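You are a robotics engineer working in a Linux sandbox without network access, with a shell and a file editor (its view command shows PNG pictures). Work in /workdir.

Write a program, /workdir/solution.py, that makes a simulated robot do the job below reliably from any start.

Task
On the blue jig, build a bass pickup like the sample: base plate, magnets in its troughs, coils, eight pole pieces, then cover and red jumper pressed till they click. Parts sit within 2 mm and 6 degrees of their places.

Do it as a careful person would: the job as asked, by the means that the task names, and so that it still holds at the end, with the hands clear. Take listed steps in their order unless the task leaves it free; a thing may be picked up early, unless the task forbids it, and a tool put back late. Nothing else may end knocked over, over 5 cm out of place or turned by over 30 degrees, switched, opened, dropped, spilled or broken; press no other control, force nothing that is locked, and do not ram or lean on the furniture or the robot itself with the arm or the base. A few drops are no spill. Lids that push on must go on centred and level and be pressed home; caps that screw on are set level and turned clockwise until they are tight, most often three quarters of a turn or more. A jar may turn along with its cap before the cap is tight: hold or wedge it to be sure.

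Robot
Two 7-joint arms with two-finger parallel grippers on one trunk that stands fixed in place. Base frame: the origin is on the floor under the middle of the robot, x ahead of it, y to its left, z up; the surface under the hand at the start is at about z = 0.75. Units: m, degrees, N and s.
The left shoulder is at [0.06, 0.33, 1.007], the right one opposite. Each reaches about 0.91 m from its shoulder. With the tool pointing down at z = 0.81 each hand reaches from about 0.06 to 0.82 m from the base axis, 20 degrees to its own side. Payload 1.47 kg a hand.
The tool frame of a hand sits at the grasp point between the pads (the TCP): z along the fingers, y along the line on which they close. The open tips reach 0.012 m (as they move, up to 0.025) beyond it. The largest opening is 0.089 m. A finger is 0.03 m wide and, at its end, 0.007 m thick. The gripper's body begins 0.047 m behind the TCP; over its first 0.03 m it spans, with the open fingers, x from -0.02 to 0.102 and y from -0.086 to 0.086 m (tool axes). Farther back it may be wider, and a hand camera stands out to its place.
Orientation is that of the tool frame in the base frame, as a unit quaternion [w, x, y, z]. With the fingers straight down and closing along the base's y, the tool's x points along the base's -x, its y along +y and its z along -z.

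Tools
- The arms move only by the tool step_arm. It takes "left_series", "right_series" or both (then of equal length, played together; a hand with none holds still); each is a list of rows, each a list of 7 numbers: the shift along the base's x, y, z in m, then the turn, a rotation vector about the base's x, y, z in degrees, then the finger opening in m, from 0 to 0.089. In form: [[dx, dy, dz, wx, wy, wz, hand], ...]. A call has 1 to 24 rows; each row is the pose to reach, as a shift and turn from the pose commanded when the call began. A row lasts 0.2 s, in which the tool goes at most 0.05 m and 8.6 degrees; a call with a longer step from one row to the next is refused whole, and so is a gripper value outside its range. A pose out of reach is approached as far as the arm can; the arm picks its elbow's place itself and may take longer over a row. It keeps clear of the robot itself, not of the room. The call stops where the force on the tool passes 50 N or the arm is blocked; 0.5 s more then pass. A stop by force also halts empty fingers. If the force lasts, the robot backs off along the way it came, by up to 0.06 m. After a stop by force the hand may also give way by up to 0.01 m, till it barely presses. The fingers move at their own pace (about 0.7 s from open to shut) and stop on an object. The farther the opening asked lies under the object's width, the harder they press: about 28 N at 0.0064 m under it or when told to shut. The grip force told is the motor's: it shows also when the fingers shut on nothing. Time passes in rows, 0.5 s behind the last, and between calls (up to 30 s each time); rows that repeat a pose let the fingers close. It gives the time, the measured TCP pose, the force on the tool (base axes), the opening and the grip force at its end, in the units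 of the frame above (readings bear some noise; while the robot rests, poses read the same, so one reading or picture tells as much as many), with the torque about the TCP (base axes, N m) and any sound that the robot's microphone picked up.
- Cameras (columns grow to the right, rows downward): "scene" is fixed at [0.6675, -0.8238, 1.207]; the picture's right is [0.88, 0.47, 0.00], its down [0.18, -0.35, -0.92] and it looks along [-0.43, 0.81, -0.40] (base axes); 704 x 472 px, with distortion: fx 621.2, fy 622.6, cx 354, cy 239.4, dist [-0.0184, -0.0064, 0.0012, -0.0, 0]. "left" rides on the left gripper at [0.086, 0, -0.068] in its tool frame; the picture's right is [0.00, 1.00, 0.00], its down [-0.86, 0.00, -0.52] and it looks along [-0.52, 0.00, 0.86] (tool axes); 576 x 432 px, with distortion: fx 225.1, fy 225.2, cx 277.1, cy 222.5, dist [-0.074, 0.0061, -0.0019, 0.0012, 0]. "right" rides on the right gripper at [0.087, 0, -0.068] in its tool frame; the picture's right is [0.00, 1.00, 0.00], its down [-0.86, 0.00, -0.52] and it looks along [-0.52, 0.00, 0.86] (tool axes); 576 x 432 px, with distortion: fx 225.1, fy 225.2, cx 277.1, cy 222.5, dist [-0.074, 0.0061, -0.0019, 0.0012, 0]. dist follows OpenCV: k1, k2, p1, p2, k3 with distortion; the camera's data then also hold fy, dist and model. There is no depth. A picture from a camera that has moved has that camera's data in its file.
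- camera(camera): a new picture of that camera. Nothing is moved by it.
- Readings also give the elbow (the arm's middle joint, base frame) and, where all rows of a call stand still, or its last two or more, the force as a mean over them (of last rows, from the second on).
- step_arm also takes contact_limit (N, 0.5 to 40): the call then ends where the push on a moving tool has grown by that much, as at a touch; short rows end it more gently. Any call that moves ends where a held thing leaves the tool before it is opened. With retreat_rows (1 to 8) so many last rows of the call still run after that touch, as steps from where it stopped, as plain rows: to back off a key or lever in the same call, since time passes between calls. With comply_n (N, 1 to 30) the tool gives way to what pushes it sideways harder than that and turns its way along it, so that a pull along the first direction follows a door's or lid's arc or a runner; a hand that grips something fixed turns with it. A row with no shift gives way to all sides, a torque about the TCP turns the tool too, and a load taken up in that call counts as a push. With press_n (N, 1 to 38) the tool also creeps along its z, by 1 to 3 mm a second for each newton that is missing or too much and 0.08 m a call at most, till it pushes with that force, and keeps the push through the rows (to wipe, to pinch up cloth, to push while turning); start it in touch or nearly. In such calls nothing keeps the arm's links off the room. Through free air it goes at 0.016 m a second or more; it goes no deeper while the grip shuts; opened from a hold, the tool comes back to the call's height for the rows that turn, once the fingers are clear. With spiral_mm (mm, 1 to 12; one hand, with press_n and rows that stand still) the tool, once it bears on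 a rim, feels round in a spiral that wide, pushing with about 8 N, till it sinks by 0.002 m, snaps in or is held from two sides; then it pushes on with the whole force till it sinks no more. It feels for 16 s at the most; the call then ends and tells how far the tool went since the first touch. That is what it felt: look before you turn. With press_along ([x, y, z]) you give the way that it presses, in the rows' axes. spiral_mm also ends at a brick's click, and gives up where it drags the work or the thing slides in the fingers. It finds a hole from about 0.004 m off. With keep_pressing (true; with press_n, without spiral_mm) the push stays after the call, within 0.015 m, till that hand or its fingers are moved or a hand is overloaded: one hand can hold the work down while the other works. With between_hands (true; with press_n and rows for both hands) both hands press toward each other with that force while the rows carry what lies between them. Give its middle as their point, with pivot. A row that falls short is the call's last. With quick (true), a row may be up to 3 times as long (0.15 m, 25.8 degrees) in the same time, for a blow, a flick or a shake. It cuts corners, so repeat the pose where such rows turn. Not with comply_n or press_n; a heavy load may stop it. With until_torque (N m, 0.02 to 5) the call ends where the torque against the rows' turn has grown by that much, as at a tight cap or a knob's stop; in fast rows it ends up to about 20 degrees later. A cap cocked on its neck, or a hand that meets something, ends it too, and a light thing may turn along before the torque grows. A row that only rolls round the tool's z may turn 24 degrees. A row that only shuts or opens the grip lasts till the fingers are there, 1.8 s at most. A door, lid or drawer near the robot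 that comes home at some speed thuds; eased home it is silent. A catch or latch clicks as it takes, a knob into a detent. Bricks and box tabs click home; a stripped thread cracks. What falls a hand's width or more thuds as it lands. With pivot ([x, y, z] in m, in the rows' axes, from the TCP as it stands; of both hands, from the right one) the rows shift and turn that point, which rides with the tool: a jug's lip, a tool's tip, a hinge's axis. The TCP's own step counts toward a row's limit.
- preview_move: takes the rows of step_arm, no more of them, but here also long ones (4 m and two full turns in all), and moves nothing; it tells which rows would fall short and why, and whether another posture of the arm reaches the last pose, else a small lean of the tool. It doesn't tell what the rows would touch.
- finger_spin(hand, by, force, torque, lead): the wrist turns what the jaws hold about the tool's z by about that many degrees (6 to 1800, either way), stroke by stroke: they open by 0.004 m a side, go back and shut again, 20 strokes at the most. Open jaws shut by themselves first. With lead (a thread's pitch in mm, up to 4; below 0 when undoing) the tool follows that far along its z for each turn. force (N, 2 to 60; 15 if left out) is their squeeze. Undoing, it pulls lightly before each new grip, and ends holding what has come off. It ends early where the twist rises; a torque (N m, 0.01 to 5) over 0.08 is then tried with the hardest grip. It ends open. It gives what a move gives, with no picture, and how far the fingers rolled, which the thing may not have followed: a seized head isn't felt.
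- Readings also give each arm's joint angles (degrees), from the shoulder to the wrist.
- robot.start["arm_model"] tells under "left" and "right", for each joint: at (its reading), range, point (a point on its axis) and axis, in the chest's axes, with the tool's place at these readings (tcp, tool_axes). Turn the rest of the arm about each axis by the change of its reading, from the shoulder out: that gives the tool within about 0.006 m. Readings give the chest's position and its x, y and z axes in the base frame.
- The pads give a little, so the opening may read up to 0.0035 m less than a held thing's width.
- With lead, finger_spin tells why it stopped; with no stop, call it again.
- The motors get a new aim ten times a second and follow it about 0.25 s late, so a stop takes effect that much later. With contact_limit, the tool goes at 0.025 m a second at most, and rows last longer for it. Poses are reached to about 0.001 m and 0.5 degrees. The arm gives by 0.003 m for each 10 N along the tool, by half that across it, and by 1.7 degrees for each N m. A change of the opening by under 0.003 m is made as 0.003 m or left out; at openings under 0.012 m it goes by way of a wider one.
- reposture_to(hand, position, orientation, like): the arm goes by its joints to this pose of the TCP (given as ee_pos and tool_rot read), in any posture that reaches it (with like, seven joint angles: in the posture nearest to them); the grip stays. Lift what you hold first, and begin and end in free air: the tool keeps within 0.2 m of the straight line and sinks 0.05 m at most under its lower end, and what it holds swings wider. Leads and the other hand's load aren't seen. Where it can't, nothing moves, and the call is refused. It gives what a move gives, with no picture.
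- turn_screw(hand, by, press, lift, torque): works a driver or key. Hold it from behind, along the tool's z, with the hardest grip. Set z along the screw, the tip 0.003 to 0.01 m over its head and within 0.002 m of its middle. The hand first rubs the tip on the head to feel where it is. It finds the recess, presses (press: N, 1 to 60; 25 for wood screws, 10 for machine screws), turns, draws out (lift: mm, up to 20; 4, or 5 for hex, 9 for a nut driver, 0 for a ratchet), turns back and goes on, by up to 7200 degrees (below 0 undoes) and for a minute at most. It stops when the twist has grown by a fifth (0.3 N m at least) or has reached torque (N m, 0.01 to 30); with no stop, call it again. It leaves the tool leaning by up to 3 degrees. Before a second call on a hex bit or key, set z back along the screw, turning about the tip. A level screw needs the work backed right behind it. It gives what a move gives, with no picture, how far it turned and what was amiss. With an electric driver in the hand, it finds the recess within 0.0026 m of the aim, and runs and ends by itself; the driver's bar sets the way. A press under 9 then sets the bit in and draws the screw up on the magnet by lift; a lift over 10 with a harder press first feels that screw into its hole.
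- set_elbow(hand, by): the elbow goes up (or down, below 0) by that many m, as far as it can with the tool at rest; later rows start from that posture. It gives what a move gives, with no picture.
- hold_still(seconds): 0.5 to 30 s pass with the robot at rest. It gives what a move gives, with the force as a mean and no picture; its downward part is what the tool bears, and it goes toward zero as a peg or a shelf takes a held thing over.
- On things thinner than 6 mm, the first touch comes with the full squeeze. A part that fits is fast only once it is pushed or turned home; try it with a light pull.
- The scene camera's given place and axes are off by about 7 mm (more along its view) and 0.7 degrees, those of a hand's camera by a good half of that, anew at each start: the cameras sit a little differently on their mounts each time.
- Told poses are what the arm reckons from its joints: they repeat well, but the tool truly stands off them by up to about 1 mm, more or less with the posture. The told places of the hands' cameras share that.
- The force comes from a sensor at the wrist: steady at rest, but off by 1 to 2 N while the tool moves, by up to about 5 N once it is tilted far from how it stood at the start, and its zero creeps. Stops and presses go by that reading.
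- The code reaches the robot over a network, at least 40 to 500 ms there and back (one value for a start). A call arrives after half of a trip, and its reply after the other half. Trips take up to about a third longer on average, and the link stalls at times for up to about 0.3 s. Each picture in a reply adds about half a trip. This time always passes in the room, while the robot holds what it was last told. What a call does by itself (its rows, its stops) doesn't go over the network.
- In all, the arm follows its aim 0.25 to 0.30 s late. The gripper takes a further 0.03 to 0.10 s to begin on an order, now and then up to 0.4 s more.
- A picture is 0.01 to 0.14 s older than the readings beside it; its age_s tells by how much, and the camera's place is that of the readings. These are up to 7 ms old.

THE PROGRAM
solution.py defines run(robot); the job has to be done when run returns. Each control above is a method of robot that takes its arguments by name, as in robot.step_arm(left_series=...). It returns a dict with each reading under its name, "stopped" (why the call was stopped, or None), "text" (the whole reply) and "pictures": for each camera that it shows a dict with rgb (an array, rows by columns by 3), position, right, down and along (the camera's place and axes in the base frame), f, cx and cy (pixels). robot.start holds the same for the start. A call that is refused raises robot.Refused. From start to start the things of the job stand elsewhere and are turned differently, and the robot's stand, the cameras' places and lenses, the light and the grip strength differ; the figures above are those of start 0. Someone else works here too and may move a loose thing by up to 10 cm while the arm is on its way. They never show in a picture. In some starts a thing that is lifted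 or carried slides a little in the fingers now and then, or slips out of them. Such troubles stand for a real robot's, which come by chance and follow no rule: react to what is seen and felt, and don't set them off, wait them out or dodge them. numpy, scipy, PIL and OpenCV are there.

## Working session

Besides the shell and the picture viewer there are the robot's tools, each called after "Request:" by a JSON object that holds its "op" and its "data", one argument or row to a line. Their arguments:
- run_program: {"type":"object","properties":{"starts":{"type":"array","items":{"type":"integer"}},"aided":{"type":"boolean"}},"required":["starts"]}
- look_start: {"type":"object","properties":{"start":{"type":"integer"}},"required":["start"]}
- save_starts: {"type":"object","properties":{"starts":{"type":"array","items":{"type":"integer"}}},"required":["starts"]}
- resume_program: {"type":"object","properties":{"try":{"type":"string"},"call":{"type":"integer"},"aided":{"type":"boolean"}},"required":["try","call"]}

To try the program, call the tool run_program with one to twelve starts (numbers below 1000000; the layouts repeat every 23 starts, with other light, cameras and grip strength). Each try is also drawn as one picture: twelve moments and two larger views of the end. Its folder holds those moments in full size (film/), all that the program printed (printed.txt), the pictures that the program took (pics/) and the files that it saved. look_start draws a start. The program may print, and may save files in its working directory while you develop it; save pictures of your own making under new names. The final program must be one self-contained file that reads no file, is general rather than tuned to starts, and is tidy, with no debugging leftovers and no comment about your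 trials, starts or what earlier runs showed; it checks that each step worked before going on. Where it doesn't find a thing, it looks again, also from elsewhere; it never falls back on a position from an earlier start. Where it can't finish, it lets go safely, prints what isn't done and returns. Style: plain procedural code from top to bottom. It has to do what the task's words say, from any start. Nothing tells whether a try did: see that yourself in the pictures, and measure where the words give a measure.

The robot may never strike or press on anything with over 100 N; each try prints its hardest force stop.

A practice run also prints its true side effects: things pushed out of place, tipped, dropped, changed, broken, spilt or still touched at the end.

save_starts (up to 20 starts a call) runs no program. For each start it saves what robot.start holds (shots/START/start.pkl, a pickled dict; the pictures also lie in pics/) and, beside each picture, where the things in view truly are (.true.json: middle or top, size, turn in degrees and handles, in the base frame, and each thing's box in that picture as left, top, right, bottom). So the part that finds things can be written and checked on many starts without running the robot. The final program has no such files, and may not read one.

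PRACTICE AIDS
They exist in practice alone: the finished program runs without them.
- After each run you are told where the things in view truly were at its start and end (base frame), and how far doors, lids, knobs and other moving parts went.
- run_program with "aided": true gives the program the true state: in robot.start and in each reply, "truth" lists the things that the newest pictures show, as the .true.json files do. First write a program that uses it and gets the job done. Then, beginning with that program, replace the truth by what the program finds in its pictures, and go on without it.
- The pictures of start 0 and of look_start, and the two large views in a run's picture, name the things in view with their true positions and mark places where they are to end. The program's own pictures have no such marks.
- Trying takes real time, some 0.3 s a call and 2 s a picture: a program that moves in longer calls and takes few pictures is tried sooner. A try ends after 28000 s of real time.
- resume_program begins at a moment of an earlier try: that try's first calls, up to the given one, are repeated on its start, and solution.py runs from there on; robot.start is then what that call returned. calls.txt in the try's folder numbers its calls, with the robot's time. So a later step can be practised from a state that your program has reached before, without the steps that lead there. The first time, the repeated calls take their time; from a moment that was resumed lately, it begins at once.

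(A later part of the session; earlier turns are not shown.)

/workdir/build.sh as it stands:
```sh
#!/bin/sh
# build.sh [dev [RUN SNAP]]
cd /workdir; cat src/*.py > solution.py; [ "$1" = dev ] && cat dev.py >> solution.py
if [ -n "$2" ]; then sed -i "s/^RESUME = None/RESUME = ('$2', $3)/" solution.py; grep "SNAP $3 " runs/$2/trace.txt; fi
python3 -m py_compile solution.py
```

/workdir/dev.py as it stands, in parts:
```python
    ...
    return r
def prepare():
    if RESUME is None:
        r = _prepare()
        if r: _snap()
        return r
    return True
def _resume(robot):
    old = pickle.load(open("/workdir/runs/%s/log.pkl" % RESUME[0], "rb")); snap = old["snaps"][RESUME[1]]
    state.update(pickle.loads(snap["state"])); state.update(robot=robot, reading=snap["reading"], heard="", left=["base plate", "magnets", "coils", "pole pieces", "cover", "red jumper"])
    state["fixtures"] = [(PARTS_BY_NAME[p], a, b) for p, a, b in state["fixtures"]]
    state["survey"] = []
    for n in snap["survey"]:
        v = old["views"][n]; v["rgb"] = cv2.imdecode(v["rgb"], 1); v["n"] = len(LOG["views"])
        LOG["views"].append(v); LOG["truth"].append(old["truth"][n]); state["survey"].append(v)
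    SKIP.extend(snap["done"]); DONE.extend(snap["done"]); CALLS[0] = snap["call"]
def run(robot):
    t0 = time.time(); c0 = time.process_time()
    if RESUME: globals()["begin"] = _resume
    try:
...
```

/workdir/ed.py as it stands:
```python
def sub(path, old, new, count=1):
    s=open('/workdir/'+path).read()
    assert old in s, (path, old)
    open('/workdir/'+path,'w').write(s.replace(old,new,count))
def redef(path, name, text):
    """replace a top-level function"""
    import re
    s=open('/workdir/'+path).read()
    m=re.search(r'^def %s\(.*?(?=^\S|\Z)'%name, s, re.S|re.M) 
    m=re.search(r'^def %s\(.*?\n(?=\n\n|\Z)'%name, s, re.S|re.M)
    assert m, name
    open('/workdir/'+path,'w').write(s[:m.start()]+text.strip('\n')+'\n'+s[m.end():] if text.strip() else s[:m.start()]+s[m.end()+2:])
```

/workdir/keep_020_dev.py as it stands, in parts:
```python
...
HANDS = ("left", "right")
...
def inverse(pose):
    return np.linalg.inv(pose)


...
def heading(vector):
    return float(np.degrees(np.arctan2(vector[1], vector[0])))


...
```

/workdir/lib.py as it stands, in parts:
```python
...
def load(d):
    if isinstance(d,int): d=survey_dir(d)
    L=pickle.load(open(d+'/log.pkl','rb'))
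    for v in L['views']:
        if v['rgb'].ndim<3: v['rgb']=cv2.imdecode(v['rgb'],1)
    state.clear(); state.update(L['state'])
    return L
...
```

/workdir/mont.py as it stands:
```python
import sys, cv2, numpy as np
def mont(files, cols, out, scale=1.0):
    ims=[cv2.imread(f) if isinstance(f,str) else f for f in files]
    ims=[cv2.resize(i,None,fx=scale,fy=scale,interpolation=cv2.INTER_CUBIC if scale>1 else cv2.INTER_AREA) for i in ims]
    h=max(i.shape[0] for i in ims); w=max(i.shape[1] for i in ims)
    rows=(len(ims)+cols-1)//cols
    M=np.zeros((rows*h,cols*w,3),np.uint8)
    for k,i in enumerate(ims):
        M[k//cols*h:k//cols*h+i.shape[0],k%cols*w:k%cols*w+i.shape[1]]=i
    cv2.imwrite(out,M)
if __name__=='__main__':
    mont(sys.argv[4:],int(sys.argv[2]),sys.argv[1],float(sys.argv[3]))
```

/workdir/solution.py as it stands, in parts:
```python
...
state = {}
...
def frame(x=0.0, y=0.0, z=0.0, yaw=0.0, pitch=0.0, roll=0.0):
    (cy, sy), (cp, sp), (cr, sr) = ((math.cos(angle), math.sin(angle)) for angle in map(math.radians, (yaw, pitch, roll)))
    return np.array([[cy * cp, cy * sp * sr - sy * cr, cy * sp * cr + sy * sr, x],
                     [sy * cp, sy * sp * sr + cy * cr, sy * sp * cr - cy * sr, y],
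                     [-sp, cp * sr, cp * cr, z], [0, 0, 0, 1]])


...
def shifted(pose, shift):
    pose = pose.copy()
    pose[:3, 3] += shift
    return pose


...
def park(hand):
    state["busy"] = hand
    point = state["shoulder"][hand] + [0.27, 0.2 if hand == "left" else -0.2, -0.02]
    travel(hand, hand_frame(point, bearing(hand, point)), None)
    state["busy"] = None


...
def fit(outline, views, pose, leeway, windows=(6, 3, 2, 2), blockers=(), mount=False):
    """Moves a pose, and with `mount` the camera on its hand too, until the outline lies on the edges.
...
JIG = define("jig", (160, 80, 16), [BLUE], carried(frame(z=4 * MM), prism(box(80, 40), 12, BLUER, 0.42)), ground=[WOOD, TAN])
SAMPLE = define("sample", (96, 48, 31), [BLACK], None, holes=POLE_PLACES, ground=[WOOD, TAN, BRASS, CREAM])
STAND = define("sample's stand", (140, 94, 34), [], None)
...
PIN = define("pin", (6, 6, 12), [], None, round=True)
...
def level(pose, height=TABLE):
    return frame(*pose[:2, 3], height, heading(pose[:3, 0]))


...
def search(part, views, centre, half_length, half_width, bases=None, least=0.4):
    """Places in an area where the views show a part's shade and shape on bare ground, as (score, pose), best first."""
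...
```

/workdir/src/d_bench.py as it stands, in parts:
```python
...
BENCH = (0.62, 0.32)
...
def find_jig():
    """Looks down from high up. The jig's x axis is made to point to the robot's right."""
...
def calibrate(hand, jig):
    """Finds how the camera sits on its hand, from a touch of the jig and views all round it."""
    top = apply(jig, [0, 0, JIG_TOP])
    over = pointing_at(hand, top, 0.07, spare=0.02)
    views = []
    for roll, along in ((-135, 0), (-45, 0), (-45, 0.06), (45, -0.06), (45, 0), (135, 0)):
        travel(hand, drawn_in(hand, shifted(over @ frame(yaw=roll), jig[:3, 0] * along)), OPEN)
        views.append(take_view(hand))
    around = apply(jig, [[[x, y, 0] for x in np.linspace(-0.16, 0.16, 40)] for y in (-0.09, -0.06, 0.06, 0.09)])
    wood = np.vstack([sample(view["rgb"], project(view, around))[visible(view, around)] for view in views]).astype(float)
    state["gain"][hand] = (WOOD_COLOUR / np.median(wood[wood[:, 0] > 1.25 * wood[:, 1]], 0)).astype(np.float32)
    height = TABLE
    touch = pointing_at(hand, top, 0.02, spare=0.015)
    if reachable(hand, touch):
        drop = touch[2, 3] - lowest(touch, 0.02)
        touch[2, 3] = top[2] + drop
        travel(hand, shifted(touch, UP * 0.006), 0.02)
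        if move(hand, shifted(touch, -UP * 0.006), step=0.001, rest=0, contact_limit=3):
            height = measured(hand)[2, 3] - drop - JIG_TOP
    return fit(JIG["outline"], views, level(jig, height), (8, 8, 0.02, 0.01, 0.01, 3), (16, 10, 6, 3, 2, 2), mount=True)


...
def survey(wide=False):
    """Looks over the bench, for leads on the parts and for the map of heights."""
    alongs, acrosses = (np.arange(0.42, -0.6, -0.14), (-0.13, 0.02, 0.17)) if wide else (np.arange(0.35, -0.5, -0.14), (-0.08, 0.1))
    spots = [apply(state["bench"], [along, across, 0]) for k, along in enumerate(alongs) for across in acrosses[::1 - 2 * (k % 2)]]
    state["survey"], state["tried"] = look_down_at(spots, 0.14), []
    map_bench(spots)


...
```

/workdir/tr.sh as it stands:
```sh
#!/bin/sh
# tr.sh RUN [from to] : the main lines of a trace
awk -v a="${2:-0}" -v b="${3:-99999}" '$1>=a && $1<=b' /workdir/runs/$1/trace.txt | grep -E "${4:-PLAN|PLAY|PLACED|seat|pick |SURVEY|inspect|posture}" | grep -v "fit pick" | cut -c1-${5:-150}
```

```bash
cd /workdir && ./tr.sh 020_start12 200 384 "PLAN|inspect|pick |PLAY|PLACED|FEEL|seat|SNAP|lower|wiggle|goal" 150; ./tr.sh 020_start12 550 660 "PLAN|inspect|pick |PLAY|PLACED|FEEL|seat|SNAP" 150
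```

```text
 205 v36   lower left 2.88 touch z 791.60 F [-0.3  0.2  0.5]
 205 v36   FEEL magnet pick -1.12
 211 v36   lower left 0.40  z 789.10 F [-0.4 -0.1 -0.3]
 213 v36 pick False None gap 0.0 F [-1.3  0.1  3.5]
 223 v38 inspect magnet [766. 190. 762.] [770.7 185.5 762.2|-0.0 -0.0 39.3]
 223 v38 PLAN left direct tilt -4 skew 0  clash 0.0 
 235 v39   lower left 2.58 touch z 791.70 F [-0.5  0.5  0.5]
 235 v39   FEEL magnet pick -1.42
 242 v39   lower left -0.40  z 788.40 F [-0.3  0.1  0. ]
 243 v39   PLAY left  stopped in row 3 (left hand): the held thing left the tool; the commanded pose is now the  at [770.2 184.  791.6] F [-0.6  0.3  
 243 v39 pick False None gap 0.0 F [-0.6  0.3  1.2]
 256 v41 inspect magnet [771. 186. 762.] [777.1 177.7 762.0|-0.0 -0.0 37.0]
 256 v41 PLAN left direct tilt 8 skew 0  clash 0.0 
 266 v42   lower left 3.20 touch z 792.90 F [-0.2  0.1  0.5]
 266 v42   FEEL magnet pick -0.80
 272 v42   lower left -0.00  z 790.00 F [-0.3  0.1  0. ]
 275 v42 pick True [-0.2 0.0 -0.2|0.0 -0.2 0.0] gap 10.0 F [-0.1  0.4 -0.5]
 280 v43   goal z 796.26 [0.1 0.5 0.1|0.0 0.0 -0.1]
 286 v43   lower left 4.10 touch z 798.60 F [-0.3  0.4  0.9]
 292 v43   wiggle 0.0016 z 796.90 [-1.0 -0.6 4.4|0.0 -0.4 0.1]
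 292 v43 seat True
 300 v43   lower left 3.60 touch z 798.60 F [-0.4  0.   0.7]
 300 v43   FEEL magnet bedded -0.40
 308 v45 PLACED magnet [0.2 0.3 0.0|0.0 0.0 0.3]
 308 v45 SNAP 2 call 163
 314 v47 inspect magnet [733. 224. 762.] [732.4 223.6 761.7|0.0 -0.0 47.0]
 314 v47 PLAN left direct tilt 0 skew 0  clash 16.0 
 324 v48   lower left 2.99 touch z 790.60 F [-0.2  0.   0.2]
 324 v48   FEEL magnet pick -1.01
 330 v48   lower left 0.39  z 788.10 F [-0.3  0.1 -0.3]
 333 v48 pick True [-0.3 -0.0 -0.5|0.0 -0.0 -0.0] gap 10.0 F [-0.2  0.1 -0.4]
 341 v49   goal z 794.66 [0.1 -0.9 0.1|0.0 0.0 -0.3]
 342 v49   PLAY left  stopped in row 3 (left hand): the held thing left the tool; the commanded pose is now the  at [677.3  38.2 800.4] F [-0.4  0.5  
 345 v49   lower left 4.01 touch z 796.70 F [-0.2  0.5  0.5]
 345 v49 seat False
 354 v51 inspect magnet [677.  38. 750.] [694.4 22.1 766.6|0.0 0.0 45.0]
 354 v51 PLAN left direct tilt 4 skew 0  clash 56.0 
 365 v52   lower left 4.21 touch z 797.70 F [-0.2  0.4  0.5]
 365 v52   FEEL magnet pick 0.21
 371 v52   lower left 1.40  z 796.20 F [-0.5  0.3  2.5]
 373 v52   PLAY left  stopped in row 2 (left hand): the held thing left the tool; the commanded pose is now the  at [692.5  19.1 797.8] F [-0.1  0.3  
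 373 v52 pick False None gap 0.0 F [-0.1  0.3  1.6]
 384 v54 inspect magnet [694.  22. 767.] [693.3 23.6 766.5|0.0 -0.0 45.0]
 384 v54 PLAN left fetch tilt 34 skew 0  clash 66.0 [-45. -80.  30.]
 552 v84 pick True [0.3 -0.0 -1.0|0.0 -0.0 0.0] gap 10.0 F [ 0.2  0.3 -0.8]
 569 v85 seat True
 577 v85   FEEL magnet bedded -0.30
 586 v87 PLACED magnet [-0.8 -1.5 0.0|0.0 0.0 -0.5]
 586 v87 SNAP 3 call 309
 593 v89 inspect coil [909. 399. 750.] [909.5 398.9 750.2|-0.0 -0.0 38.0]
 593 v89 PLAN left fetch tilt 54 skew 0  clash 0.0 [-94. -89.  28.]
 606 v90 pick True [-0.0 -0.0 0.0|-0.0 0.1 0.0] gap 21.3 F [-0.3  0.2  0.2]
 628 v92 inspect coil [707. 154. 750.] [708.3 154.4 750.0|-0.0 0.0 150.3]
 628 v92 PLAN left direct tilt 0 skew 0  clash 0.0 
 637 v93   FEEL coil pick -1.16
 647 v93 pick True [0.1 0.0 -0.5|0.0 0.3 0.0] gap 21.3 F [-0.1  0.  -0.9]
 648 v93   PLAY left  stopped in row 5 (left hand): the held thing left the tool; the commanded pose is now the  at [706.9 136.7 822.6] F [-0.4  0.5 -
 648 v93 seat False
 654 v95 inspect coil [707. 137. 750.] [706.3 144.9 750.1|-0.0 0.0 157.6]
 654 v95 PLAN left direct tilt 0 skew 0  clash 0.0 
```

```bash
cd /workdir && cat > t_b.py <<'E'
from lib import *
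for d in sorted(glob.glob('runs/020*')):
    L=pickle.load(open(d+'/log.pkl','rb')); S=L['state']
    print(d[-7:],*[np.round(np.r_[(inverse(S['bench'])@S['jig'][h])[:3,3]*1000,heading((inverse(S['bench'])@S['jig'][h])[:3,0])],1) for h in HANDS], [round(f[5],2) for f in L['fits'] if f[0]=='calibrate'])
E
python3 t_b.py; grep -n '"bench"\] *=' src/*.py keep_020_dev.py
```

```text
_start1 [-1.1 -0.7 -1.   0.3] [-1.1  1.9 -0.4  0. ] [0.97, 0.98]
start10 [-5.  -1.3 -1.1 -0.3] [-3.6 -1.7  0.9 -0.1] [0.96, 0.99]
start12 [ 6.7 -7.5 -0.7  0.1] [ 7.9 -5.6 -0.5  0. ] [0.97, 0.98]
start13 [-0.8 -3.2 -0.4  0.1] [ 1.  -2.4 -0.2 -0. ] [0.98, 0.97]
start14 [-3.2 -0.2 -0.6  0.4] [-2.7 -2.2 -0.4  0.6] [0.98, 0.99]
start16 [-3.8 -4.8 -0.9 -0.6] [-5.  -3.  -0.7 -0.7] [0.97, 0.99]
start18 [-1.1  3.9 -0.8  0.2] [-3.3  3.2 -0.2  0.1] [0.99, 0.98]
start19 [-2.8 -2.7 -0.1 -0.3] [-2.  -0.1 -0.6 -0.4] [0.97, 0.98]
start20 [10.1 -0.2 -0.4  0.1] [10.8 -2.1 -0.4  0. ] [0.99, 0.98]
_start3 [ 5.4 -1.4 -0.4 -0.5] [ 3.4 -2.3 -0.1 -0.5] [0.97, 0.99]
_start7 [-6.   3.9 -0.5 -0.1] [-5.   2.1 -0.7 -0.3] [0.97, 0.98]
_start8 [ 6.2  1.  -0.3 -0.1] [ 4.8 -0.5  0.4 -0. ] [0.97, 0.99]
src/h_main.py:17:    jig = state["bench"] = find_jig()
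keep_020_dev.py:1311:    jig = state["bench"] = find_jig()
```

```bash
cd /workdir && cat > t_b.py <<'E'
from lib import *
for d in sorted(glob.glob('runs/01[89]*')+glob.glob('runs/020*')):
    L=pickle.load(open(d+'/log.pkl','rb'))
    J=np.array([t['centre']+[t['yaw']/1000] for T in L['truth'] for t in T or [] if 'jig' in t['name']])
    print(d[5:],np.round(np.ptp(J,axis=0)*1000),end='; ')
print()
print(sorted({t['name'] for T in L['truth'] for t in T or []}))
E
python3 t_b.py; ls runs/020_start3; cat runs/020_start3/printed.txt | head
```

```text
018_start0 [0. 0. 0. 0.]; 018_start11 [0. 0. 0. 0.]; 018_start15 [0. 0. 0. 0.]; 018_start17 [0. 0. 0. 0.]; 018_start2 [0. 0. 0. 0.]; 018_start22 [0. 0. 0. 0.]; 018_start4 [0. 0. 0. 0.]; 018_start5 [0. 0. 0. 0.]; 018_start6 [0. 0. 0. 0.]; 018_start9 [0. 0. 0. 0.]; calls.txt
film
film.png
log.pkl
pics
printed.txt
solution.py
trace.txt
The pickup is built.
real 1650 cpu 80 views 177Traceback (most recent call last):
  File "/workdir/t_b.py", line 3, in <module>
    L=pickle.load(open(d+'/log.pkl','rb'))
                  ~~~~^^^^^^^^^^^^^^^^^^^
FileNotFoundError: [Errno 2] No such file or directory: 'runs/019_start0/log.pkl'
```

```bash
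cd /workdir && sed -i "s/01\[89\]/018/" t_b.py && python3 t_b.py 2>&1 | tail -2 | sed 's/\[0. 0. 0. 0.\]/ok/g'; python3 - <<'E'
import json,glob
for f in sorted(glob.glob('/workdir/shots/3/pics/*scene.true.json')):
    T=json.load(open(f))
    T=T if isinstance(T,list) else T.get('things',T)
    for t in T: print({k:v for k,v in t.items() if k not in ('box',)})
E
```

```text
018_start0 ok; 018_start11 ok; 018_start15 ok; 018_start17 ok; 018_start2 ok; 018_start22 ok; 018_start4 ok; 018_start5 ok; 018_start6 ok; 018_start9 ok; 020_start1 ok; 020_start10 ok; 020_start12 ok; 020_start13 ok; 020_start14 ok; 020_start16 ok; 020_start18 ok; 020_start19 ok; 020_start20 ok; 020_start3 ok; 020_start7 ok; 020_start8 ok; 
['base plate', 'blue jig', 'cross screwdriver', 'magnet bar', 'marker pen', 'mounted sample', 'parts rest', 'pickup cover', 'pole piece', 'pole rack', 'red jumper', 'rusty stripped screw', 'wound coil']
{'name': 'base plate', 'centre': [0.844, 0.2, 0.766], 'size': [0.13, 0.05, 0.012], 'yaw': 170.0, 'tilt': 10, 'foot_top_z': [0.75, 0.781]}
{'name': 'magnet bar', 'centre': [0.726, 0.115, 0.764], 'size': [0.076, 0.01, 0.005], 'yaw': -135.0, 'tilt': 0, 'foot_top_z': [0.762, 0.767]}
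{'name': 'wound coil', 'centre': [0.612, 0.064, 0.756], 'size': [0.09, 0.021, 0.013], 'yaw': 177.0, 'tilt': 0, 'foot_top_z': [0.75, 0.763]}
{'name': 'magnet bar', 'centre': [0.69, 0.147, 0.764], 'size': [0.076, 0.01, 0.005], 'yaw': -130.0, 'tilt': 0, 'foot_top_z': [0.762, 0.767]}
{'name': 'wound coil', 'centre': [0.829, 0.162, 0.756], 'size': [0.09, 0.021, 0.013], 'yaw': -161.0, 'tilt': 0, 'foot_top_z': [0.75, 0.763]}
{'name': 'pole piece', 'centre': [0.696, 0.039, 0.759], 'size': [0.01, 0.01, 0.018], 'yaw': 86.0, 'tilt': 0, 'foot_top_z': [0.75, 0.768]}
{'name': 'pole piece', 'centre': [0.631, -0.004, 0.759], 'size': [0.01, 0.01, 0.018], 'yaw': 131.0, 'tilt': 0, 'foot_top_z': [0.75, 0.768]}
{'name': 'pole piece', 'centre': [0.448, -0.042, 0.759], 'size': [0.01, 0.01, 0.018], 'yaw': 21.0, 'tilt': 0, 'foot_top_z': [0.75, 0.768]}
{'name': 'pole piece', 'centre': [0.33, -0.245, 0.759], 'size': [0.01, 0.01, 0.018], 'yaw': 168.0, 'tilt': 0, 'foot_top_z': [0.75, 0.768]}
{'name': 'pole piece', 'centre': [0.588, -0.02, 0.759], 'size': [0.01, 0.01, 0.018], 'yaw': 76.0, 'tilt': 0, 'foot_top_z': [0.75, 0.768]}
{'name': 'pole piece', 'centre': [0.577, -0.049, 0.759], 'size': [0.01, 0.01, 0.018], 'yaw': -16.0, 'tilt': 0, 'foot_top_z': [0.75, 0.768]}
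{'name': 'pole piece', 'centre': [0.526, -0.062, 0.759], 'size': [0.01, 0.01, 0.018], 'yaw': -43.0, 'tilt': 0, 'foot_top_z': [0.75, 0.768]}
{'name': 'pole piece', 'centre': [0.691, -0.138, 0.759], 'size': [0.01, 0.01, 0.018], 'yaw': 0.0, 'tilt': 0, 'foot_top_z': [0.75, 0.768]}
{'name': 'pickup cover', 'centre': [0.542, -0.209, 0.759], 'size': [0.096, 0.048, 0.018], 'yaw': -110.0, 'tilt': 0, 'foot_top_z': [0.75, 0.768]}
{'name': 'red jumper', 'centre': [0.639, -0.22, 0.756], 'size': [0.012, 0.012, 0.015], 'yaw': 151.0, 'tilt': 90, 'foot_top_z': [0.75, 0.762]}
{'name': 'pole rack', 'centre': [0.446, -0.134, 0.754], 'size': [0.135, 0.07, 0.009], 'yaw': -135.0, 'tilt': 0, 'foot_top_z': [0.75, 0.759]}
```

```bash
cd /workdir && python3 - <<'E'
from ed import *
redef('src/h_main.py','prepare','''
def prepare():
    """Finds the jig, calibrates both hands on it and looks over the bench. Returns whether that worked."""
    for _ in range(3):
        jig = find_jig()
        for hand in HANDS:
            park(hand)
        if jig is not None and all(calibrate(hand, jig) for hand in HANDS):
            break
    else:
        return False
    jig = state["bench"] = level((state["jig"]["left"] + state["jig"]["right"]) / 2)
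    survey()
    state["fixtures"] = [(PIN, jig @ frame(side * 0.056, -side * 0.013), 0.025) for side in (-1, 1)]
    for _, pose in search(SAMPLE, state["survey"], jig, *BENCH, least=0.3)[:1]:
        state["fixtures"].append((STAND, shifted(pose, -0.014 * jig[:3, 1]), 0.035))
    return True
''')
sub('src/d_bench.py','''    """Finds how the camera sits on its hand, from a touch of the jig and views all round it."""
''','''    """Finds how the camera sits on its hand, from a touch of the jig and views all round it. Returns whether they agree."""
    state["mount"][hand] = np.eye(4)
''')
sub('src/d_bench.py','''    return fit(JIG["outline"], views, level(jig, height), (8, 8, 0.02, 0.01, 0.01, 3), (16, 10, 6, 3, 2, 2), mount=True)
''','''    state["jig"][hand], share = fit(JIG["outline"], views, level(jig, height), (8, 8, 0.02, 0.01, 0.01, 3), (16, 10, 6, 3, 2, 2), mount=True)
    return share > 0.7
''')
E
sed -i 's/^DROPS = .*/DROPS = 0.6/' dev.py && ./build.sh dev && grep -n "^DROPS" solution.py
```

```text
1557:DROPS = 0.6
```

Request:
{"op": "run_program", "data": {
  "starts": [23,28,34,37,44,45,35,36,26,38,29,39],
  "aided": true
}}

```text
start 23: the program ran to its end; ended at 692 s after 431 calls; force stops 0; side effects: none; picture: runs/022_start23/film.png
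truly, at the start (base frame, m): base plate middle [0.387, 0.413, 0.756], turned 81.0 degrees; magnet bar middle [0.432, 0.135, 0.764], turned -92.0 degrees; wound coil middle [0.527, 0.298, 0.756], turned -78.0 degrees; magnet bar middle [0.384, 0.134, 0.764], turned -87.0 degrees; wound coil middle [0.425, 0.241, 0.756], turned -176.0 degrees; pole piece middle [0.305, -0.096, 0.759], turned 104.0 degrees; pole piece middle [0.361, -0.374, 0.759], turned -117.0 degrees; pole piece middle [0.391, 0.06, 0.759], turned -154.0 degrees; pole piece middle [0.652, -0.154, 0.759], turned -129.0 degrees; pole piece middle [0.39, -0.129, 0.759], turned 106.0 degrees; pole piece middle [0.539, -0.091, 0.759], turned 91.0 degrees; pole piece middle [0.356, 0.063, 0.759], turned -21.0 degrees; pole piece middle [0.543, -0.037, 0.759], turned 125.0 degrees; pickup cover middle [0.46, -0.204, 0.759], turned -112.0 degrees; red jumper middle [0.312, 0.076, 0.756], turned 75.0 degrees; cross screwdriver middle [0.595, 0.22, 0.765], turned -97.0 degrees
truly, at the end (base frame, m): base plate middle [0.465, -0.045, 0.772], turned -90.0 degrees; wound coil middle [0.477, -0.045, 0.779], turned 90.0 degrees; wound coil middle [0.454, -0.035, 0.779], turned 92.0 degrees; pole piece middle [0.305, -0.096, 0.759], turned 104.0 degrees; pole piece middle [0.361, -0.374, 0.759], turned -117.0 degrees; pole piece middle [0.391, 0.06, 0.759], turned -154.0 degrees; pole piece middle [0.652, -0.154, 0.759], turned -129.0 degrees; pole piece middle [0.39, -0.129, 0.759], turned 106.0 degrees; pole piece middle [0.539, -0.091, 0.759], turned 91.0 degrees; pole piece middle [0.356, 0.063, 0.759], turned -21.0 degrees; pole piece middle [0.543, -0.037, 0.759], turned 125.0 degrees; pickup cover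 middle [0.46, -0.204, 0.759], turned -112.0 degrees; red jumper middle [0.312, 0.076, 0.756], turned 75.0 degrees; mounted sample middle [0.48, -0.36, 0.767], turned -90.0 degrees; guitar pick middle [0.618, 0.505, 0.752], turned -110.0 degrees; pick tray middle [0.62, 0.47, 0.759], turned -90.0 degrees
truly, parts that move: largest hex key turns from 0 (shut) to 180 (open) degrees: -0 at the start, -0 to -0 on the way, -0 at the end
Not done: coils, pole pieces, cover, red jumper.
real 609 cpu 55 views 131

start 28: the program ran to its end; ended at 695 s after 424 calls; force stops 0; side effects: none; picture: runs/022_start28/film.png
truly, at the start (base frame, m): base plate middle [0.814, 0.35, 0.767], turned -17.0 degrees; magnet bar middle [0.722, 0.217, 0.764], turned -140.0 degrees; wound coil middle [0.881, 0.238, 0.756], turned 86.0 degrees; magnet bar middle [0.69, 0.252, 0.764], turned -135.0 degrees; wound coil middle [0.84, 0.341, 0.756], turned -128.0 degrees; pole piece middle [0.393, 0.012, 0.755], turned -135.0 degrees; pole piece middle [0.563, 0.076, 0.759], turned 59.0 degrees; pole piece middle [0.489, 0.14, 0.759], turned 163.0 degrees; pole piece middle [0.37, -0.114, 0.759], turned 92.0 degrees; pole piece middle [0.635, 0.221, 0.759], turned 19.0 degrees; pole piece middle [0.602, 0.107, 0.759], turned -6.0 degrees; pole piece middle [0.323, -0.073, 0.759], turned 37.0 degrees; pole piece middle [0.479, 0.095, 0.759], turned 159.0 degrees; pickup cover middle [0.561, -0.069, 0.759], turned -125.0 degrees; red jumper middle [0.564, 0.141, 0.756], turned -27.0 degrees; pole rack middle [0.449, -0.012, 0.754], turned -138.0 degrees
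truly, at the end (base frame, m): base plate middle [0.651, 0.063, 0.772], turned -135.0 degrees; wound coil middle [0.659, 0.055, 0.779], turned 45.0 degrees; magnet bar middle [0.643, 0.07, 0.77], turned 45.0 degrees; wound coil middle [0.798, 0.327, 0.761], turned 165.0 degrees; pole piece middle [0.393, 0.012, 0.755], turned -135.0 degrees; pole piece middle [0.563, 0.076, 0.759], turned 59.0 degrees; pole piece middle [0.489, 0.14, 0.759], turned 163.0 degrees; pole piece middle [0.37, -0.114, 0.759], turned 92.0 degrees; pole piece middle [0.635, 0.221, 0.759], turned 19.0 degrees; pole piece middle [0.602, 0.107, 0.759], turned -6.0 degrees; pole piece middle [0.323, -0.073, 0.759], turned 37.0 degrees; pole piece middle [0.479, 0.095, 0.759], turned 159.0 degrees; pickup cover middle [0.561, -0.069, 0.759], turned -125.0 degrees; red jumper middle [0.564, 0.141, 0.756], turned -27.0 degrees; mounted sample middle [0.438, -0.17, 0.767], turned -135.0 degrees
Not done: coils, pole pieces, cover, red jumper.
real 645 cpu 53 views 107

start 34: the program ran to its end; ended at 892 s after 511 calls; force stops 0; side effects: none; picture: runs/022_start34/film.png
truly, at the start (base frame, m): base plate middle [0.677, 0.39, 0.756], turned 8.0 degrees; magnet bar middle [0.572, 0.202, 0.764], turned -96.0 degrees; wound coil middle [0.58, 0.281, 0.756], turned 14.0 degrees; magnet bar middle [0.524, 0.204, 0.764], turned -91.0 degrees; wound coil middle [0.533, 0.401, 0.756], turned 1.0 degrees; pole piece middle [0.728, 0.157, 0.759], turned 22.0 degrees; pole piece middle [0.543, 0.106, 0.759], turned 175.0 degrees; pole piece middle [0.732, -0.128, 0.759], turned -105.0 degrees; pole piece middle [0.563, 0.054, 0.759], turned 16.0 degrees; pole piece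 middle [0.546, -0.013, 0.759], turned -67.0 degrees; pole piece middle [0.511, 0.007, 0.759], turned 41.0 degrees; pole piece middle [0.621, -0.061, 0.759], turned -42.0 degrees; pole piece middle [0.59, -0.277, 0.759], turned -21.0 degrees; pickup cover middle [0.68, -0.11, 0.759], turned -94.0 degrees; red jumper middle [0.764, 0.176, 0.756], turned 98.0 degrees; pole rack middle [0.56, -0.13, 0.754], turned -90.0 degrees
truly, at the end (base frame, m): base plate middle [0.665, 0.056, 0.772], turned -90.0 degrees; wound coil middle [0.676, 0.056, 0.779], turned -90.0 degrees; wound coil middle [0.632, 0.22, 0.763], turned -1.0 degrees; pole piece middle [0.729, 0.157, 0.759], turned 22.0 degrees; pole piece middle [0.543, 0.106, 0.759], turned 175.0 degrees; pole piece middle [0.732, -0.128, 0.759], turned -105.0 degrees; pole piece middle [0.563, 0.054, 0.759], turned 16.0 degrees; pole piece middle [0.546, -0.013, 0.759], turned -67.0 degrees; pole piece middle [0.511, 0.007, 0.759], turned 41.0 degrees; pole piece middle [0.621, -0.061, 0.759], turned -42.0 degrees; pole piece middle [0.59, -0.277, 0.759], turned -21.0 degrees; pickup cover middle [0.68, -0.11, 0.759], turned -94.0 degrees; red jumper middle [0.764, 0.176, 0.756], turned 98.0 degrees
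Not done: coils, pole pieces, cover, red jumper.
real 846 cpu 74 views 134

start 37: the program ran to its end; ended at 613 s after 351 calls; force stops 0; side effects: none; picture: runs/022_start37/film.png
truly, at the start (base frame, m): base plate middle [0.798, 0.212, 0.764], turned 45.0 degrees; magnet bar middle [0.71, 0.201, 0.764], turned -131.0 degrees; wound coil middle [0.912, 0.316, 0.756], turned -113.0 degrees; magnet bar middle [0.672, 0.23, 0.764], turned -126.0 degrees; wound coil middle [0.746, 0.313, 0.756], turned -128.0 degrees; pole piece middle [0.371, 0.025, 0.759], turned -61.0 degrees; pole piece middle [0.514, 0.102, 0.759], turned 135.0 degrees; pole piece middle [0.317, -0.088, 0.759], turned -86.0 degrees; pole piece middle [0.379, -0.076, 0.759], turned -50.0 degrees; pole piece middle [0.496, -0.035, 0.759], turned 11.0 degrees; pole piece middle [0.687, -0.008, 0.759], turned -148.0 degrees; pole piece middle [0.534, 0.123, 0.759], turned -87.0 degrees; pole piece middle [0.565, 0.157, 0.759], turned 110.0 degrees; pickup cover middle [0.545, -0.053, 0.759], turned -136.0 degrees; red jumper middle [0.56, -0.127, 0.756], turned 23.0 degrees; pole rack middle [0.445, 0.007, 0.754], turned -135.0 degrees
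truly, at the end (base frame, m): base plate middle [0.65, 0.063, 0.772], turned -135.0 degrees; magnet bar middle [0.648, 0.08, 0.775], turned 50.0 degrees; wound coil middle [0.912, 0.316, 0.756], turned -113.0 degrees; magnet bar middle [0.658, 0.055, 0.77], turned -135.0 degrees; wound coil middle [0.746, 0.313, 0.756], turned -128.0 degrees; pole piece middle [0.371, 0.025, 0.759], turned -61.0 degrees; pole piece middle [0.514, 0.102, 0.759], turned 135.0 degrees; pole piece middle [0.317, -0.088, 0.759], turned -86.0 degrees; pole piece middle [0.379, -0.076, 0.759], turned -50.0 degrees; pole piece middle [0.496, -0.035, 0.759], turned 11.0 degrees; pole piece middle [0.687, -0.008, 0.759], turned -148.0 degrees; pole piece middle [0.534, 0.123, 0.759], turned -87.0 degrees; pole piece middle [0.565, 0.157, 0.759], turned 110.0 degrees; pickup cover middle [0.545, -0.053, 0.759], turned -136.0 degrees; red jumper middle [0.56, -0.127, 0.756], turned 23.0 degrees; mounted sample middle [0.438, -0.17, 0.767], turned -135.0 degrees
Not done: magnets, coils, pole pieces, cover, red jumper.
real 545 cpu 43 views 107

start 44: the program ran to its end; ended at 1428 s after 750 calls; force stops 0; side effects: none; picture: runs/022_start44/film.png
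truly, at the start (base frame, m): base plate middle [0.7, 0.365, 0.763], turned -127.0 degrees; magnet bar middle [0.656, 0.061, 0.764], turned -90.0 degrees; wound coil middle [0.776, 0.372, 0.756], turned -55.0 degrees; magnet bar middle [0.608, 0.059, 0.764], turned -85.0 degrees; wound coil middle [0.607, 0.237, 0.756], turned -24.0 degrees; pole piece middle [0.792, -0.009, 0.759], turned 41.0 degrees; pole piece middle [0.708, -0.203, 0.759], turned 103.0 degrees; pole piece middle [0.788, -0.059, 0.759], turned 100.0 degrees; pole piece middle [0.59, -0.07, 0.759], turned -75.0 degrees; pole piece middle [0.55, -0.254, 0.759], turned -56.0 degrees; pole piece middle [0.6, -0.418, 0.759], turned 45.0 degrees; pole piece middle [0.598, -0.37, 0.759], turned 122.0 degrees; pole piece middle [0.624, -0.045, 0.759], turned 108.0 degrees; pickup cover middle [0.741, -0.275, 0.759], turned -163.0 degrees; red jumper middle [0.567, -0.182, 0.756], turned 164.0 degrees; pole rack middle [0.61, -0.28, 0.754], turned -90.0 degrees
truly, at the end (base frame, m): base plate middle [0.715, -0.095, 0.772], turned -90.0 degrees; wound coil middle [0.704, -0.095, 0.779], turned -90.0 degrees; wound coil middle [0.725, -0.094, 0.779], turned -90.0 degrees; pole piece middle [0.704, -0.123, 0.782], turned -56.0 degrees; pole piece middle [0.725, -0.065, 0.782], turned 14.0 degrees; pole piece middle [0.725, -0.084, 0.782], turned -32.0 degrees; pole piece middle [0.725, -0.103, 0.782], turned 101.0 degrees; pole piece middle [0.704, -0.104, 0.782], turned 169.0 degrees; pole piece middle [0.704, -0.085, 0.782], turned -48.0 degrees; pole piece middle [0.704, -0.066, 0.782], turned -42.0 degrees; pole piece middle [0.725, -0.122, 0.782], turned 11.0 degrees; pickup cover middle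 [0.76, -0.1, 0.773], turned 90.0 degrees; red jumper middle [0.567, -0.182, 0.756], turned 164.0 degrees; pole rack middle [0.61, -0.28, 0.754], turned -90.0 degrees
Not done: cover, red jumper.
real 1241 cpu 138 views 213

start 45: the program ran to its end; ended at 1008 s after 557 calls; force stops 0; side effects: none; picture: runs/022_start45/film.png
truly, at the start (base frame, m): base plate middle [0.928, 0.269, 0.756], turned 67.0 degrees; magnet bar middle [0.716, 0.179, 0.764], turned -134.0 degrees; wound coil middle [0.88, 0.166, 0.756], turned -147.0 degrees; magnet bar middle [0.68, 0.21, 0.764], turned -129.0 degrees; wound coil middle [0.794, 0.221, 0.756], turned -40.0 degrees; pole piece middle [0.572, 0.046, 0.759], turned -11.0 degrees; pole piece middle [0.539, -0.017, 0.759], turned 56.0 degrees; pole piece middle [0.671, -0.088, 0.759], turned -125.0 degrees; pole piece middle [0.331, -0.216, 0.759], turned -160.0 degrees; pole piece middle [0.669, -0.18, 0.759], turned -18.0 degrees; pole piece middle [0.518, 0.025, 0.759], turned 13.0 degrees; pole piece middle [0.722, -0.044, 0.759], turned 48.0 degrees; pole piece middle [0.507, -0.029, 0.759], turned 88.0 degrees; pickup cover middle [0.546, -0.133, 0.759], turned -138.0 degrees; red jumper middle [0.602, 0.155, 0.756], turned 115.0 degrees; mounted sample middle [0.438, -0.24, 0.767], turned -135.0 degrees
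truly, at the end (base frame, m): base plate middle [0.65, -0.008, 0.772], turned -135.0 degrees; magnet bar middle [0.658, -0.016, 0.77], turned 45.0 degrees; wound coil middle [0.659, -0.016, 0.779], turned 45.0 degrees; magnet bar middle [0.643, 0.0, 0.77], turned 45.0 degrees; wound coil middle [0.641, 0.096, 0.761], turned 15.0 degrees; pole piece middle [0.572, 0.046, 0.759], turned -11.0 degrees; pole piece middle [0.539, -0.017, 0.759], turned 56.0 degrees; pole piece middle [0.671, -0.088, 0.759], turned -125.0 degrees; pole piece middle [0.331, -0.216, 0.759], turned -160.0 degrees; pole piece middle [0.669, -0.18, 0.759], turned -18.0 degrees; pole piece middle [0.518, 0.025, 0.759], turned 13.0 degrees; pole piece middle [0.722, -0.044, 0.759], turned 48.0 degrees; pole piece middle [0.507, -0.029, 0.759], turned 88.0 degrees; pickup cover middle [0.546, -0.133, 0.759], turned -138.0 degrees; red jumper middle [0.602, 0.155, 0.756], turned 115.0 degrees; mounted sample middle [0.438, -0.24, 0.767], turned -135.0 degrees
Not done: coils, pole pieces, cover, red jumper.
real 872 cpu 86 views 148

start 35: the program ran to its end; ended at 1882 s after 886 calls; force stops 0; side effects: none; picture: runs/022_start35/film.png
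truly, at the start (base frame, m): base plate middle [0.617, 0.153, 0.756], turned 45.0 degrees; magnet bar middle [0.766, 0.189, 0.764], turned -138.0 degrees; wound coil middle [0.91, 0.398, 0.756], turned -142.0 degrees; magnet bar middle [0.732, 0.223, 0.764], turned -133.0 degrees; wound coil middle [0.876, 0.272, 0.756], turned -73.0 degrees; pole piece middle [0.549, 0.083, 0.759], turned 81.0 degrees; pole piece middle [0.61, -0.043, 0.759], turned 46.0 degrees; pole piece middle [0.433, 0.015, 0.759], turned 4.0 degrees; pole piece middle [0.349, -0.114, 0.759], turned 23.0 degrees; pole piece middle [0.632, 0.07, 0.759], turned 168.0 degrees; pole piece middle [0.369, -0.069, 0.759], turned -3.0 degrees; pole piece middle [0.522, -0.121, 0.759], turned -114.0 degrees; pole piece middle [0.565, 0.053, 0.759], turned 81.0 degrees; pickup cover middle [0.614, -0.112, 0.759], turned -129.0 degrees; red jumper middle [0.815, 0.013, 0.756], turned 68.0 degrees; mounted sample middle [0.474, -0.205, 0.767], turned -135.0 degrees
truly, at the end (base frame, m): base plate middle [0.686, 0.028, 0.772], turned -136.0 degrees; wound coil middle [0.695, 0.021, 0.779], turned 44.0 degrees; wound coil middle [0.679, 0.037, 0.779], turned -136.0 degrees; pole piece middle [0.675, 0.0, 0.782], turned -56.0 degrees; pole piece middle [0.715, 0.04, 0.782], turned -132.0 degrees; pole piece middle [0.686, 0.043, 0.782], turned 179.0 degrees; pole piece middle [0.672, 0.03, 0.782], turned -146.0 degrees; pole piece middle [0.699, 0.056, 0.782], turned -12.0 degrees; pole piece middle [0.688, 0.014, 0.782], turned -146.0 degrees; pole piece middle [0.61, -0.072, 0.755], turned 141.0 degrees; pole piece middle [0.702, 0.027, 0.782], turned -57.0 degrees; pickup cover middle [0.614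, -0.113, 0.759], turned -129.0 degrees; red jumper middle [0.815, 0.013, 0.756], turned 68.0 degrees; mounted sample middle [0.474, -0.205, 0.767], turned -135.0 degrees
Not done: pole pieces, cover, red jumper.
real 1652 cpu 151 views 234

start 36: the program ran to its end; ended at 1054 s after 527 calls; force stops 0; side effects: bp plug on the floor; picture: runs/022_start36/film.png
truly, at the start (base frame, m): base plate middle [0.883, 0.236, 0.763], turned 157.0 degrees; magnet bar middle [0.762, 0.161, 0.764], turned -138.0 degrees; wound coil middle [0.695, 0.11, 0.756], turned -57.0 degrees; magnet bar middle [0.728, 0.195, 0.764], turned -133.0 degrees; wound coil middle [0.83, 0.285, 0.756], turned -179.0 degrees; pole piece middle [0.826, -0.029, 0.759], turned -83.0 degrees; pole piece middle [0.594, 0.08, 0.759], turned 51.0 degrees; pole piece middle [0.516, -0.172, 0.759], turned 52.0 degrees; pole piece middle [0.427, -0.173, 0.759], turned 131.0 degrees; pole piece middle [0.554, -0.028, 0.759], turned -79.0 degrees; pole piece middle [0.595, 0.016, 0.759], turned 61.0 degrees; pole piece middle [0.61, 0.124, 0.759], turned -19.0 degrees; pole piece middle [0.628, -0.01, 0.759], turned 110.0 degrees; pickup cover middle [0.599, -0.195, 0.759], turned -148.0 degrees; red jumper middle [0.638, 0.05, 0.756], turned 26.0 degrees; pole rack middle [0.481, -0.099, 0.754], turned -135.0 degrees
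truly, at the end (base frame, m): base plate middle [0.686, -0.042, 0.772], turned -135.0 degrees; wound coil middle [0.695, -0.05, 0.779], turned -135.0 degrees; wound coil middle [0.635, 0.051, 0.761], turned -131.0 degrees; pole piece middle [0.826, -0.029, 0.759], turned -83.0 degrees; pole piece middle [0.594, 0.08, 0.759], turned 51.0 degrees; pole piece middle [0.516, -0.172, 0.759], turned 52.0 degrees; pole piece middle [0.427, -0.173, 0.759], turned 131.0 degrees; pole piece middle [0.554, -0.028, 0.759], turned -79.0 degrees; pole piece middle [0.595, 0.016, 0.759], turned 61.0 degrees; pole piece middle [0.61, 0.124, 0.759], turned -19.0 degrees; pole piece middle [0.602, 0.001, 0.755], turned 66.0 degrees; pickup cover middle [0.599, -0.195, 0.759], turned -148.0 degrees; mounted sample middle [0.474, -0.276, 0.767], turned -135.0 degrees; microfibre cloth middle [0.662, -0.381, 0.753], its own corners [[0.645, -0.206, 0.753], [0.491, -0.389, 0.754], [0.675, -0.546, 0.753], [0.829, -0.364, 0.753]], 100% lying open
Not done: coils, pole pieces, cover, red jumper.
real 927 cpu 71 views 136

start 26: the program ran to its end; ended at 389 s after 211 calls; force stops 0; side effects: none; picture: runs/022_start26/film.png
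truly, at the start (base frame, m): base plate middle [0.844, 0.2, 0.766], turned 170.0 degrees; magnet bar middle [0.726, 0.115, 0.764], turned -135.0 degrees; wound coil middle [0.612, 0.064, 0.756], turned 177.0 degrees; magnet bar middle [0.69, 0.147, 0.764], turned -130.0 degrees; wound coil middle [0.829, 0.162, 0.756], turned -161.0 degrees; pole piece middle [0.696, 0.039, 0.759], turned 86.0 degrees; pole piece middle [0.631, -0.004, 0.759], turned 131.0 degrees; pole piece middle [0.448, -0.042, 0.759], turned 21.0 degrees; pole piece middle [0.33, -0.245, 0.759], turned 168.0 degrees; pole piece middle [0.588, -0.02, 0.759], turned 76.0 degrees; pole piece middle [0.577, -0.049, 0.759], turned -16.0 degrees; pole piece middle [0.526, -0.062, 0.759], turned -43.0 degrees; pole piece middle [0.691, -0.138, 0.759], turned 0.0 degrees; pickup cover middle [0.542, -0.209, 0.759], turned -110.0 degrees; red jumper middle [0.639, -0.22, 0.756], turned 151.0 degrees; pole rack middle [0.446, -0.134, 0.754], turned -135.0 degrees
truly, at the end (base frame, m): base plate middle [0.923, 0.21, 0.756], turned -178.0 degrees; magnet bar middle [0.726, 0.115, 0.764], turned -135.0 degrees; wound coil middle [0.612, 0.064, 0.756], turned 177.0 degrees; magnet bar middle [0.69, 0.147, 0.764], turned -130.0 degrees; wound coil middle [0.832, 0.161, 0.756], turned -163.0 degrees; pole piece middle [0.696, 0.039, 0.759], turned 86.0 degrees; pole piece middle [0.631, -0.004, 0.759], turned 131.0 degrees; pole piece middle [0.448, -0.042, 0.759], turned 21.0 degrees; pole piece middle [0.33, -0.245, 0.759], turned 168.0 degrees; pole piece middle [0.588, -0.02, 0.759], turned 76.0 degrees; pole piece middle [0.577, -0.049, 0.759], turned -16.0 degrees; pole piece middle [0.526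, -0.062, 0.759], turned -43.0 degrees; pole piece middle [0.691, -0.138, 0.759], turned 0.0 degrees; pickup cover middle [0.542, -0.209, 0.759], turned -110.0 degrees; red jumper middle [0.639, -0.22, 0.756], turned 151.0 degrees; mounted sample middle [0.438, -0.311, 0.767], turned -135.0 degrees
Not done: base plate, magnets, coils, pole pieces, cover, red jumper.
real 343 cpu 39 views 56

start 38: the program ran to its end; ended at 1518 s after 754 calls; force stops 0; side effects: none; picture: runs/022_start38/film.png
truly, at the start (base frame, m): base plate middle [0.88, 0.191, 0.764], turned 60.0 degrees; magnet bar middle [0.743, 0.128, 0.764], turned -154.0 degrees; wound coil middle [0.912, 0.249, 0.756], turned -174.0 degrees; magnet bar middle [0.72, 0.17, 0.764], turned -149.0 degrees; wound coil middle [0.758, 0.261, 0.756], turned -18.0 degrees; pole piece middle [0.496, 0.022, 0.759], turned -88.0 degrees; pole piece middle [0.576, -0.159, 0.759], turned -44.0 degrees; pole piece middle [0.604, 0.048, 0.759], turned 66.0 degrees; pole piece middle [0.413, -0.001, 0.759], turned -172.0 degrees; pole piece middle [0.326, -0.23, 0.759], turned 131.0 degrees; pole piece middle [0.323, -0.171, 0.759], turned -81.0 degrees; pole piece middle [0.597, 0.118, 0.759], turned -39.0 degrees; pole piece middle [0.502, 0.086, 0.759], turned -80.0 degrees; pickup cover middle [0.477, -0.161, 0.759], turned 47.0 degrees; red jumper middle [0.633, -0.223, 0.756], turned -93.0 degrees; mounted sample middle [0.403, -0.276, 0.767], turned -135.0 degrees
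truly, at the end (base frame, m): base plate middle [0.615, -0.042, 0.772], turned -135.0 degrees; pole piece middle [0.616, -0.056, 0.782], turned 140.0 degrees; pole piece middle [0.603, -0.07, 0.782], turned 101.0 degrees; pole piece middle [0.587, -0.054, 0.782], turned -79.0 degrees; pole piece middle [0.628, -0.014, 0.782], turned -11.0 degrees; pole piece middle [0.643, -0.029, 0.782], turned -101.0 degrees; pole piece middle [0.63, -0.042, 0.782], turned 64.0 degrees; pole piece middle [0.614, -0.027, 0.782], turned -169.0 degrees; pole piece middle [0.601, -0.041, 0.782], turned -169.0 degrees; pickup cover middle [0.615, -0.042, 0.78], turned 45.0 degrees; red jumper middle [0.584, -0.091, 0.779], turned -47.0 degrees; mounted sample middle [0.403, -0.276, 0.767], turned -135.0 degrees; microfibre cloth middle [0.591, -0.381, 0.753], its own corners [[0.575, -0.206, 0.753], [0.421, -0.389, 0.754], [0.604, -0.546, 0.753], [0.758, -0.364, 0.753]], 100% lying open
The pickup is built.
real 1416 cpu 101 views 175

start 29: the program ran to its end; ended at 871 s after 537 calls; force stops 0; side effects: none; picture: runs/022_start29/film.png
truly, at the start (base frame, m): base plate middle [0.728, 0.427, 0.767], turned -120.0 degrees; magnet bar middle [0.649, 0.19, 0.764], turned -93.0 degrees; wound coil middle [0.71, 0.411, 0.756], turned -57.0 degrees; magnet bar middle [0.601, 0.19, 0.764], turned -88.0 degrees; wound coil middle [0.579, 0.305, 0.756], turned -65.0 degrees; pole piece middle [0.612, 0.042, 0.759], turned 158.0 degrees; pole piece middle [0.647, -0.342, 0.759], turned -130.0 degrees; pole piece middle [0.569, -0.081, 0.759], turned 29.0 degrees; pole piece middle [0.725, -0.216, 0.759], turned 87.0 degrees; pole piece middle [0.561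, -0.302, 0.759], turned 81.0 degrees; pole piece middle [0.564, -0.008, 0.759], turned 70.0 degrees; pole piece middle [0.694, -0.108, 0.759], turned -26.0 degrees; pole piece middle [0.685, 0.13, 0.759], turned 7.0 degrees; pickup cover middle [0.751, -0.139, 0.759], turned -93.0 degrees; red jumper middle [0.74, 0.267, 0.756], turned -19.0 degrees; pole rack middle [0.61, -0.18, 0.754], turned -90.0 degrees
truly, at the end (base frame, m): base plate middle [0.715, 0.005, 0.772], turned -90.0 degrees; wound coil middle [0.655, -0.001, 0.761], turned 84.0 degrees; magnet bar middle [0.703, 0.005, 0.77], turned 90.0 degrees; wound coil middle [0.726, 0.005, 0.779], turned 90.0 degrees; pole piece middle [0.612, 0.042, 0.759], turned 158.0 degrees; pole piece middle [0.647, -0.342, 0.759], turned -130.0 degrees; pole piece middle [0.569, -0.081, 0.759], turned 29.0 degrees; pole piece middle [0.725, -0.216, 0.759], turned 87.0 degrees; pole piece middle [0.561, -0.302, 0.759], turned 81.0 degrees; pole piece middle [0.564, -0.008, 0.759], turned 70.0 degrees; pole piece middle [0.694, -0.108, 0.759], turned -26.0 degrees; pole piece middle [0.685, 0.13, 0.759], turned 7.0 degrees; pickup cover middle [0.751, -0.139, 0.759], turned -93.0 degrees; red jumper middle [0.74, 0.267, 0.756], turned -19.0 degrees
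Not done: coils, pole pieces, cover, red jumper.
real 766 cpu 70 views 160

start 39: the program ran to its end; ended at 1440 s after 708 calls; force stops 0; side effects: none; picture: runs/022_start39/film.png
truly, at the start (base frame, m): base plate middle [0.764, 0.271, 0.763], turned -29.0 degrees; magnet bar middle [0.733, 0.132, 0.764], turned -148.0 degrees; wound coil middle [0.865, 0.15, 0.756], turned 19.0 degrees; magnet bar middle [0.705, 0.171, 0.764], turned -143.0 degrees; wound coil middle [0.814, 0.235, 0.756], turned -130.0 degrees; pole piece middle [0.652, -0.093, 0.759], turned 130.0 degrees; pole piece middle [0.484, -0.139, 0.759], turned 79.0 degrees; pole piece middle [0.395, -0.037, 0.755], turned -131.0 degrees; pole piece middle [0.499, 0.044, 0.759], turned 59.0 degrees; pole piece middle [0.3, -0.123, 0.759], turned 128.0 degrees; pole piece middle [0.54, 0.056, 0.759], turned 163.0 degrees; pole piece middle [0.622, -0.132, 0.759], turned 69.0 degrees; pole piece middle [0.351, -0.174, 0.759], turned -18.0 degrees; pickup cover middle [0.525, -0.203, 0.759], turned -143.0 degrees; red jumper middle [0.581, 0.047, 0.756], turned -3.0 degrees; pole rack middle [0.421, -0.091, 0.754], turned -130.0 degrees
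truly, at the end (base frame, m): base plate middle [0.615, -0.042, 0.772], turned -135.0 degrees; wound coil middle [0.622, -0.05, 0.779], turned -135.0 degrees; wound coil middle [0.607, -0.035, 0.779], turned 46.0 degrees; pole piece middle [0.6, -0.042, 0.782], turned -146.0 degrees; pole piece middle [0.616, -0.057, 0.782], turned -146.0 degrees; pole piece middle [0.642, -0.03, 0.782], turned 124.0 degrees; pole piece middle [0.614, -0.028, 0.782], turned -79.0 degrees; pole piece middle [0.602, -0.07, 0.782], turned -123.0 degrees; pole piece middle [0.627, -0.015, 0.782], turned 34.0 degrees; pole piece middle [0.587, -0.055, 0.782], turned -154.0 degrees; pole piece middle [0.629, -0.043, 0.782], turned 124.0 degrees; pickup cover middle [0.54, -0.142, 0.767], turned -135.0 degrees; red jumper middle [0.581, 0.047, 0.756], turned -3.0 degrees; mounted sample middle [0.403, -0.276, 0.767], turned -135.0 degrees; microfibre cloth middle [0.591, -0.381, 0.753], its own corners [[0.575, -0.206, 0.753], [0.421, -0.389, 0.754], [0.604, -0.546, 0.753], [0.758, -0.364, 0.753]], 100% lying open
Not done: cover, red jumper.
real 1254 cpu 91 views 208
```

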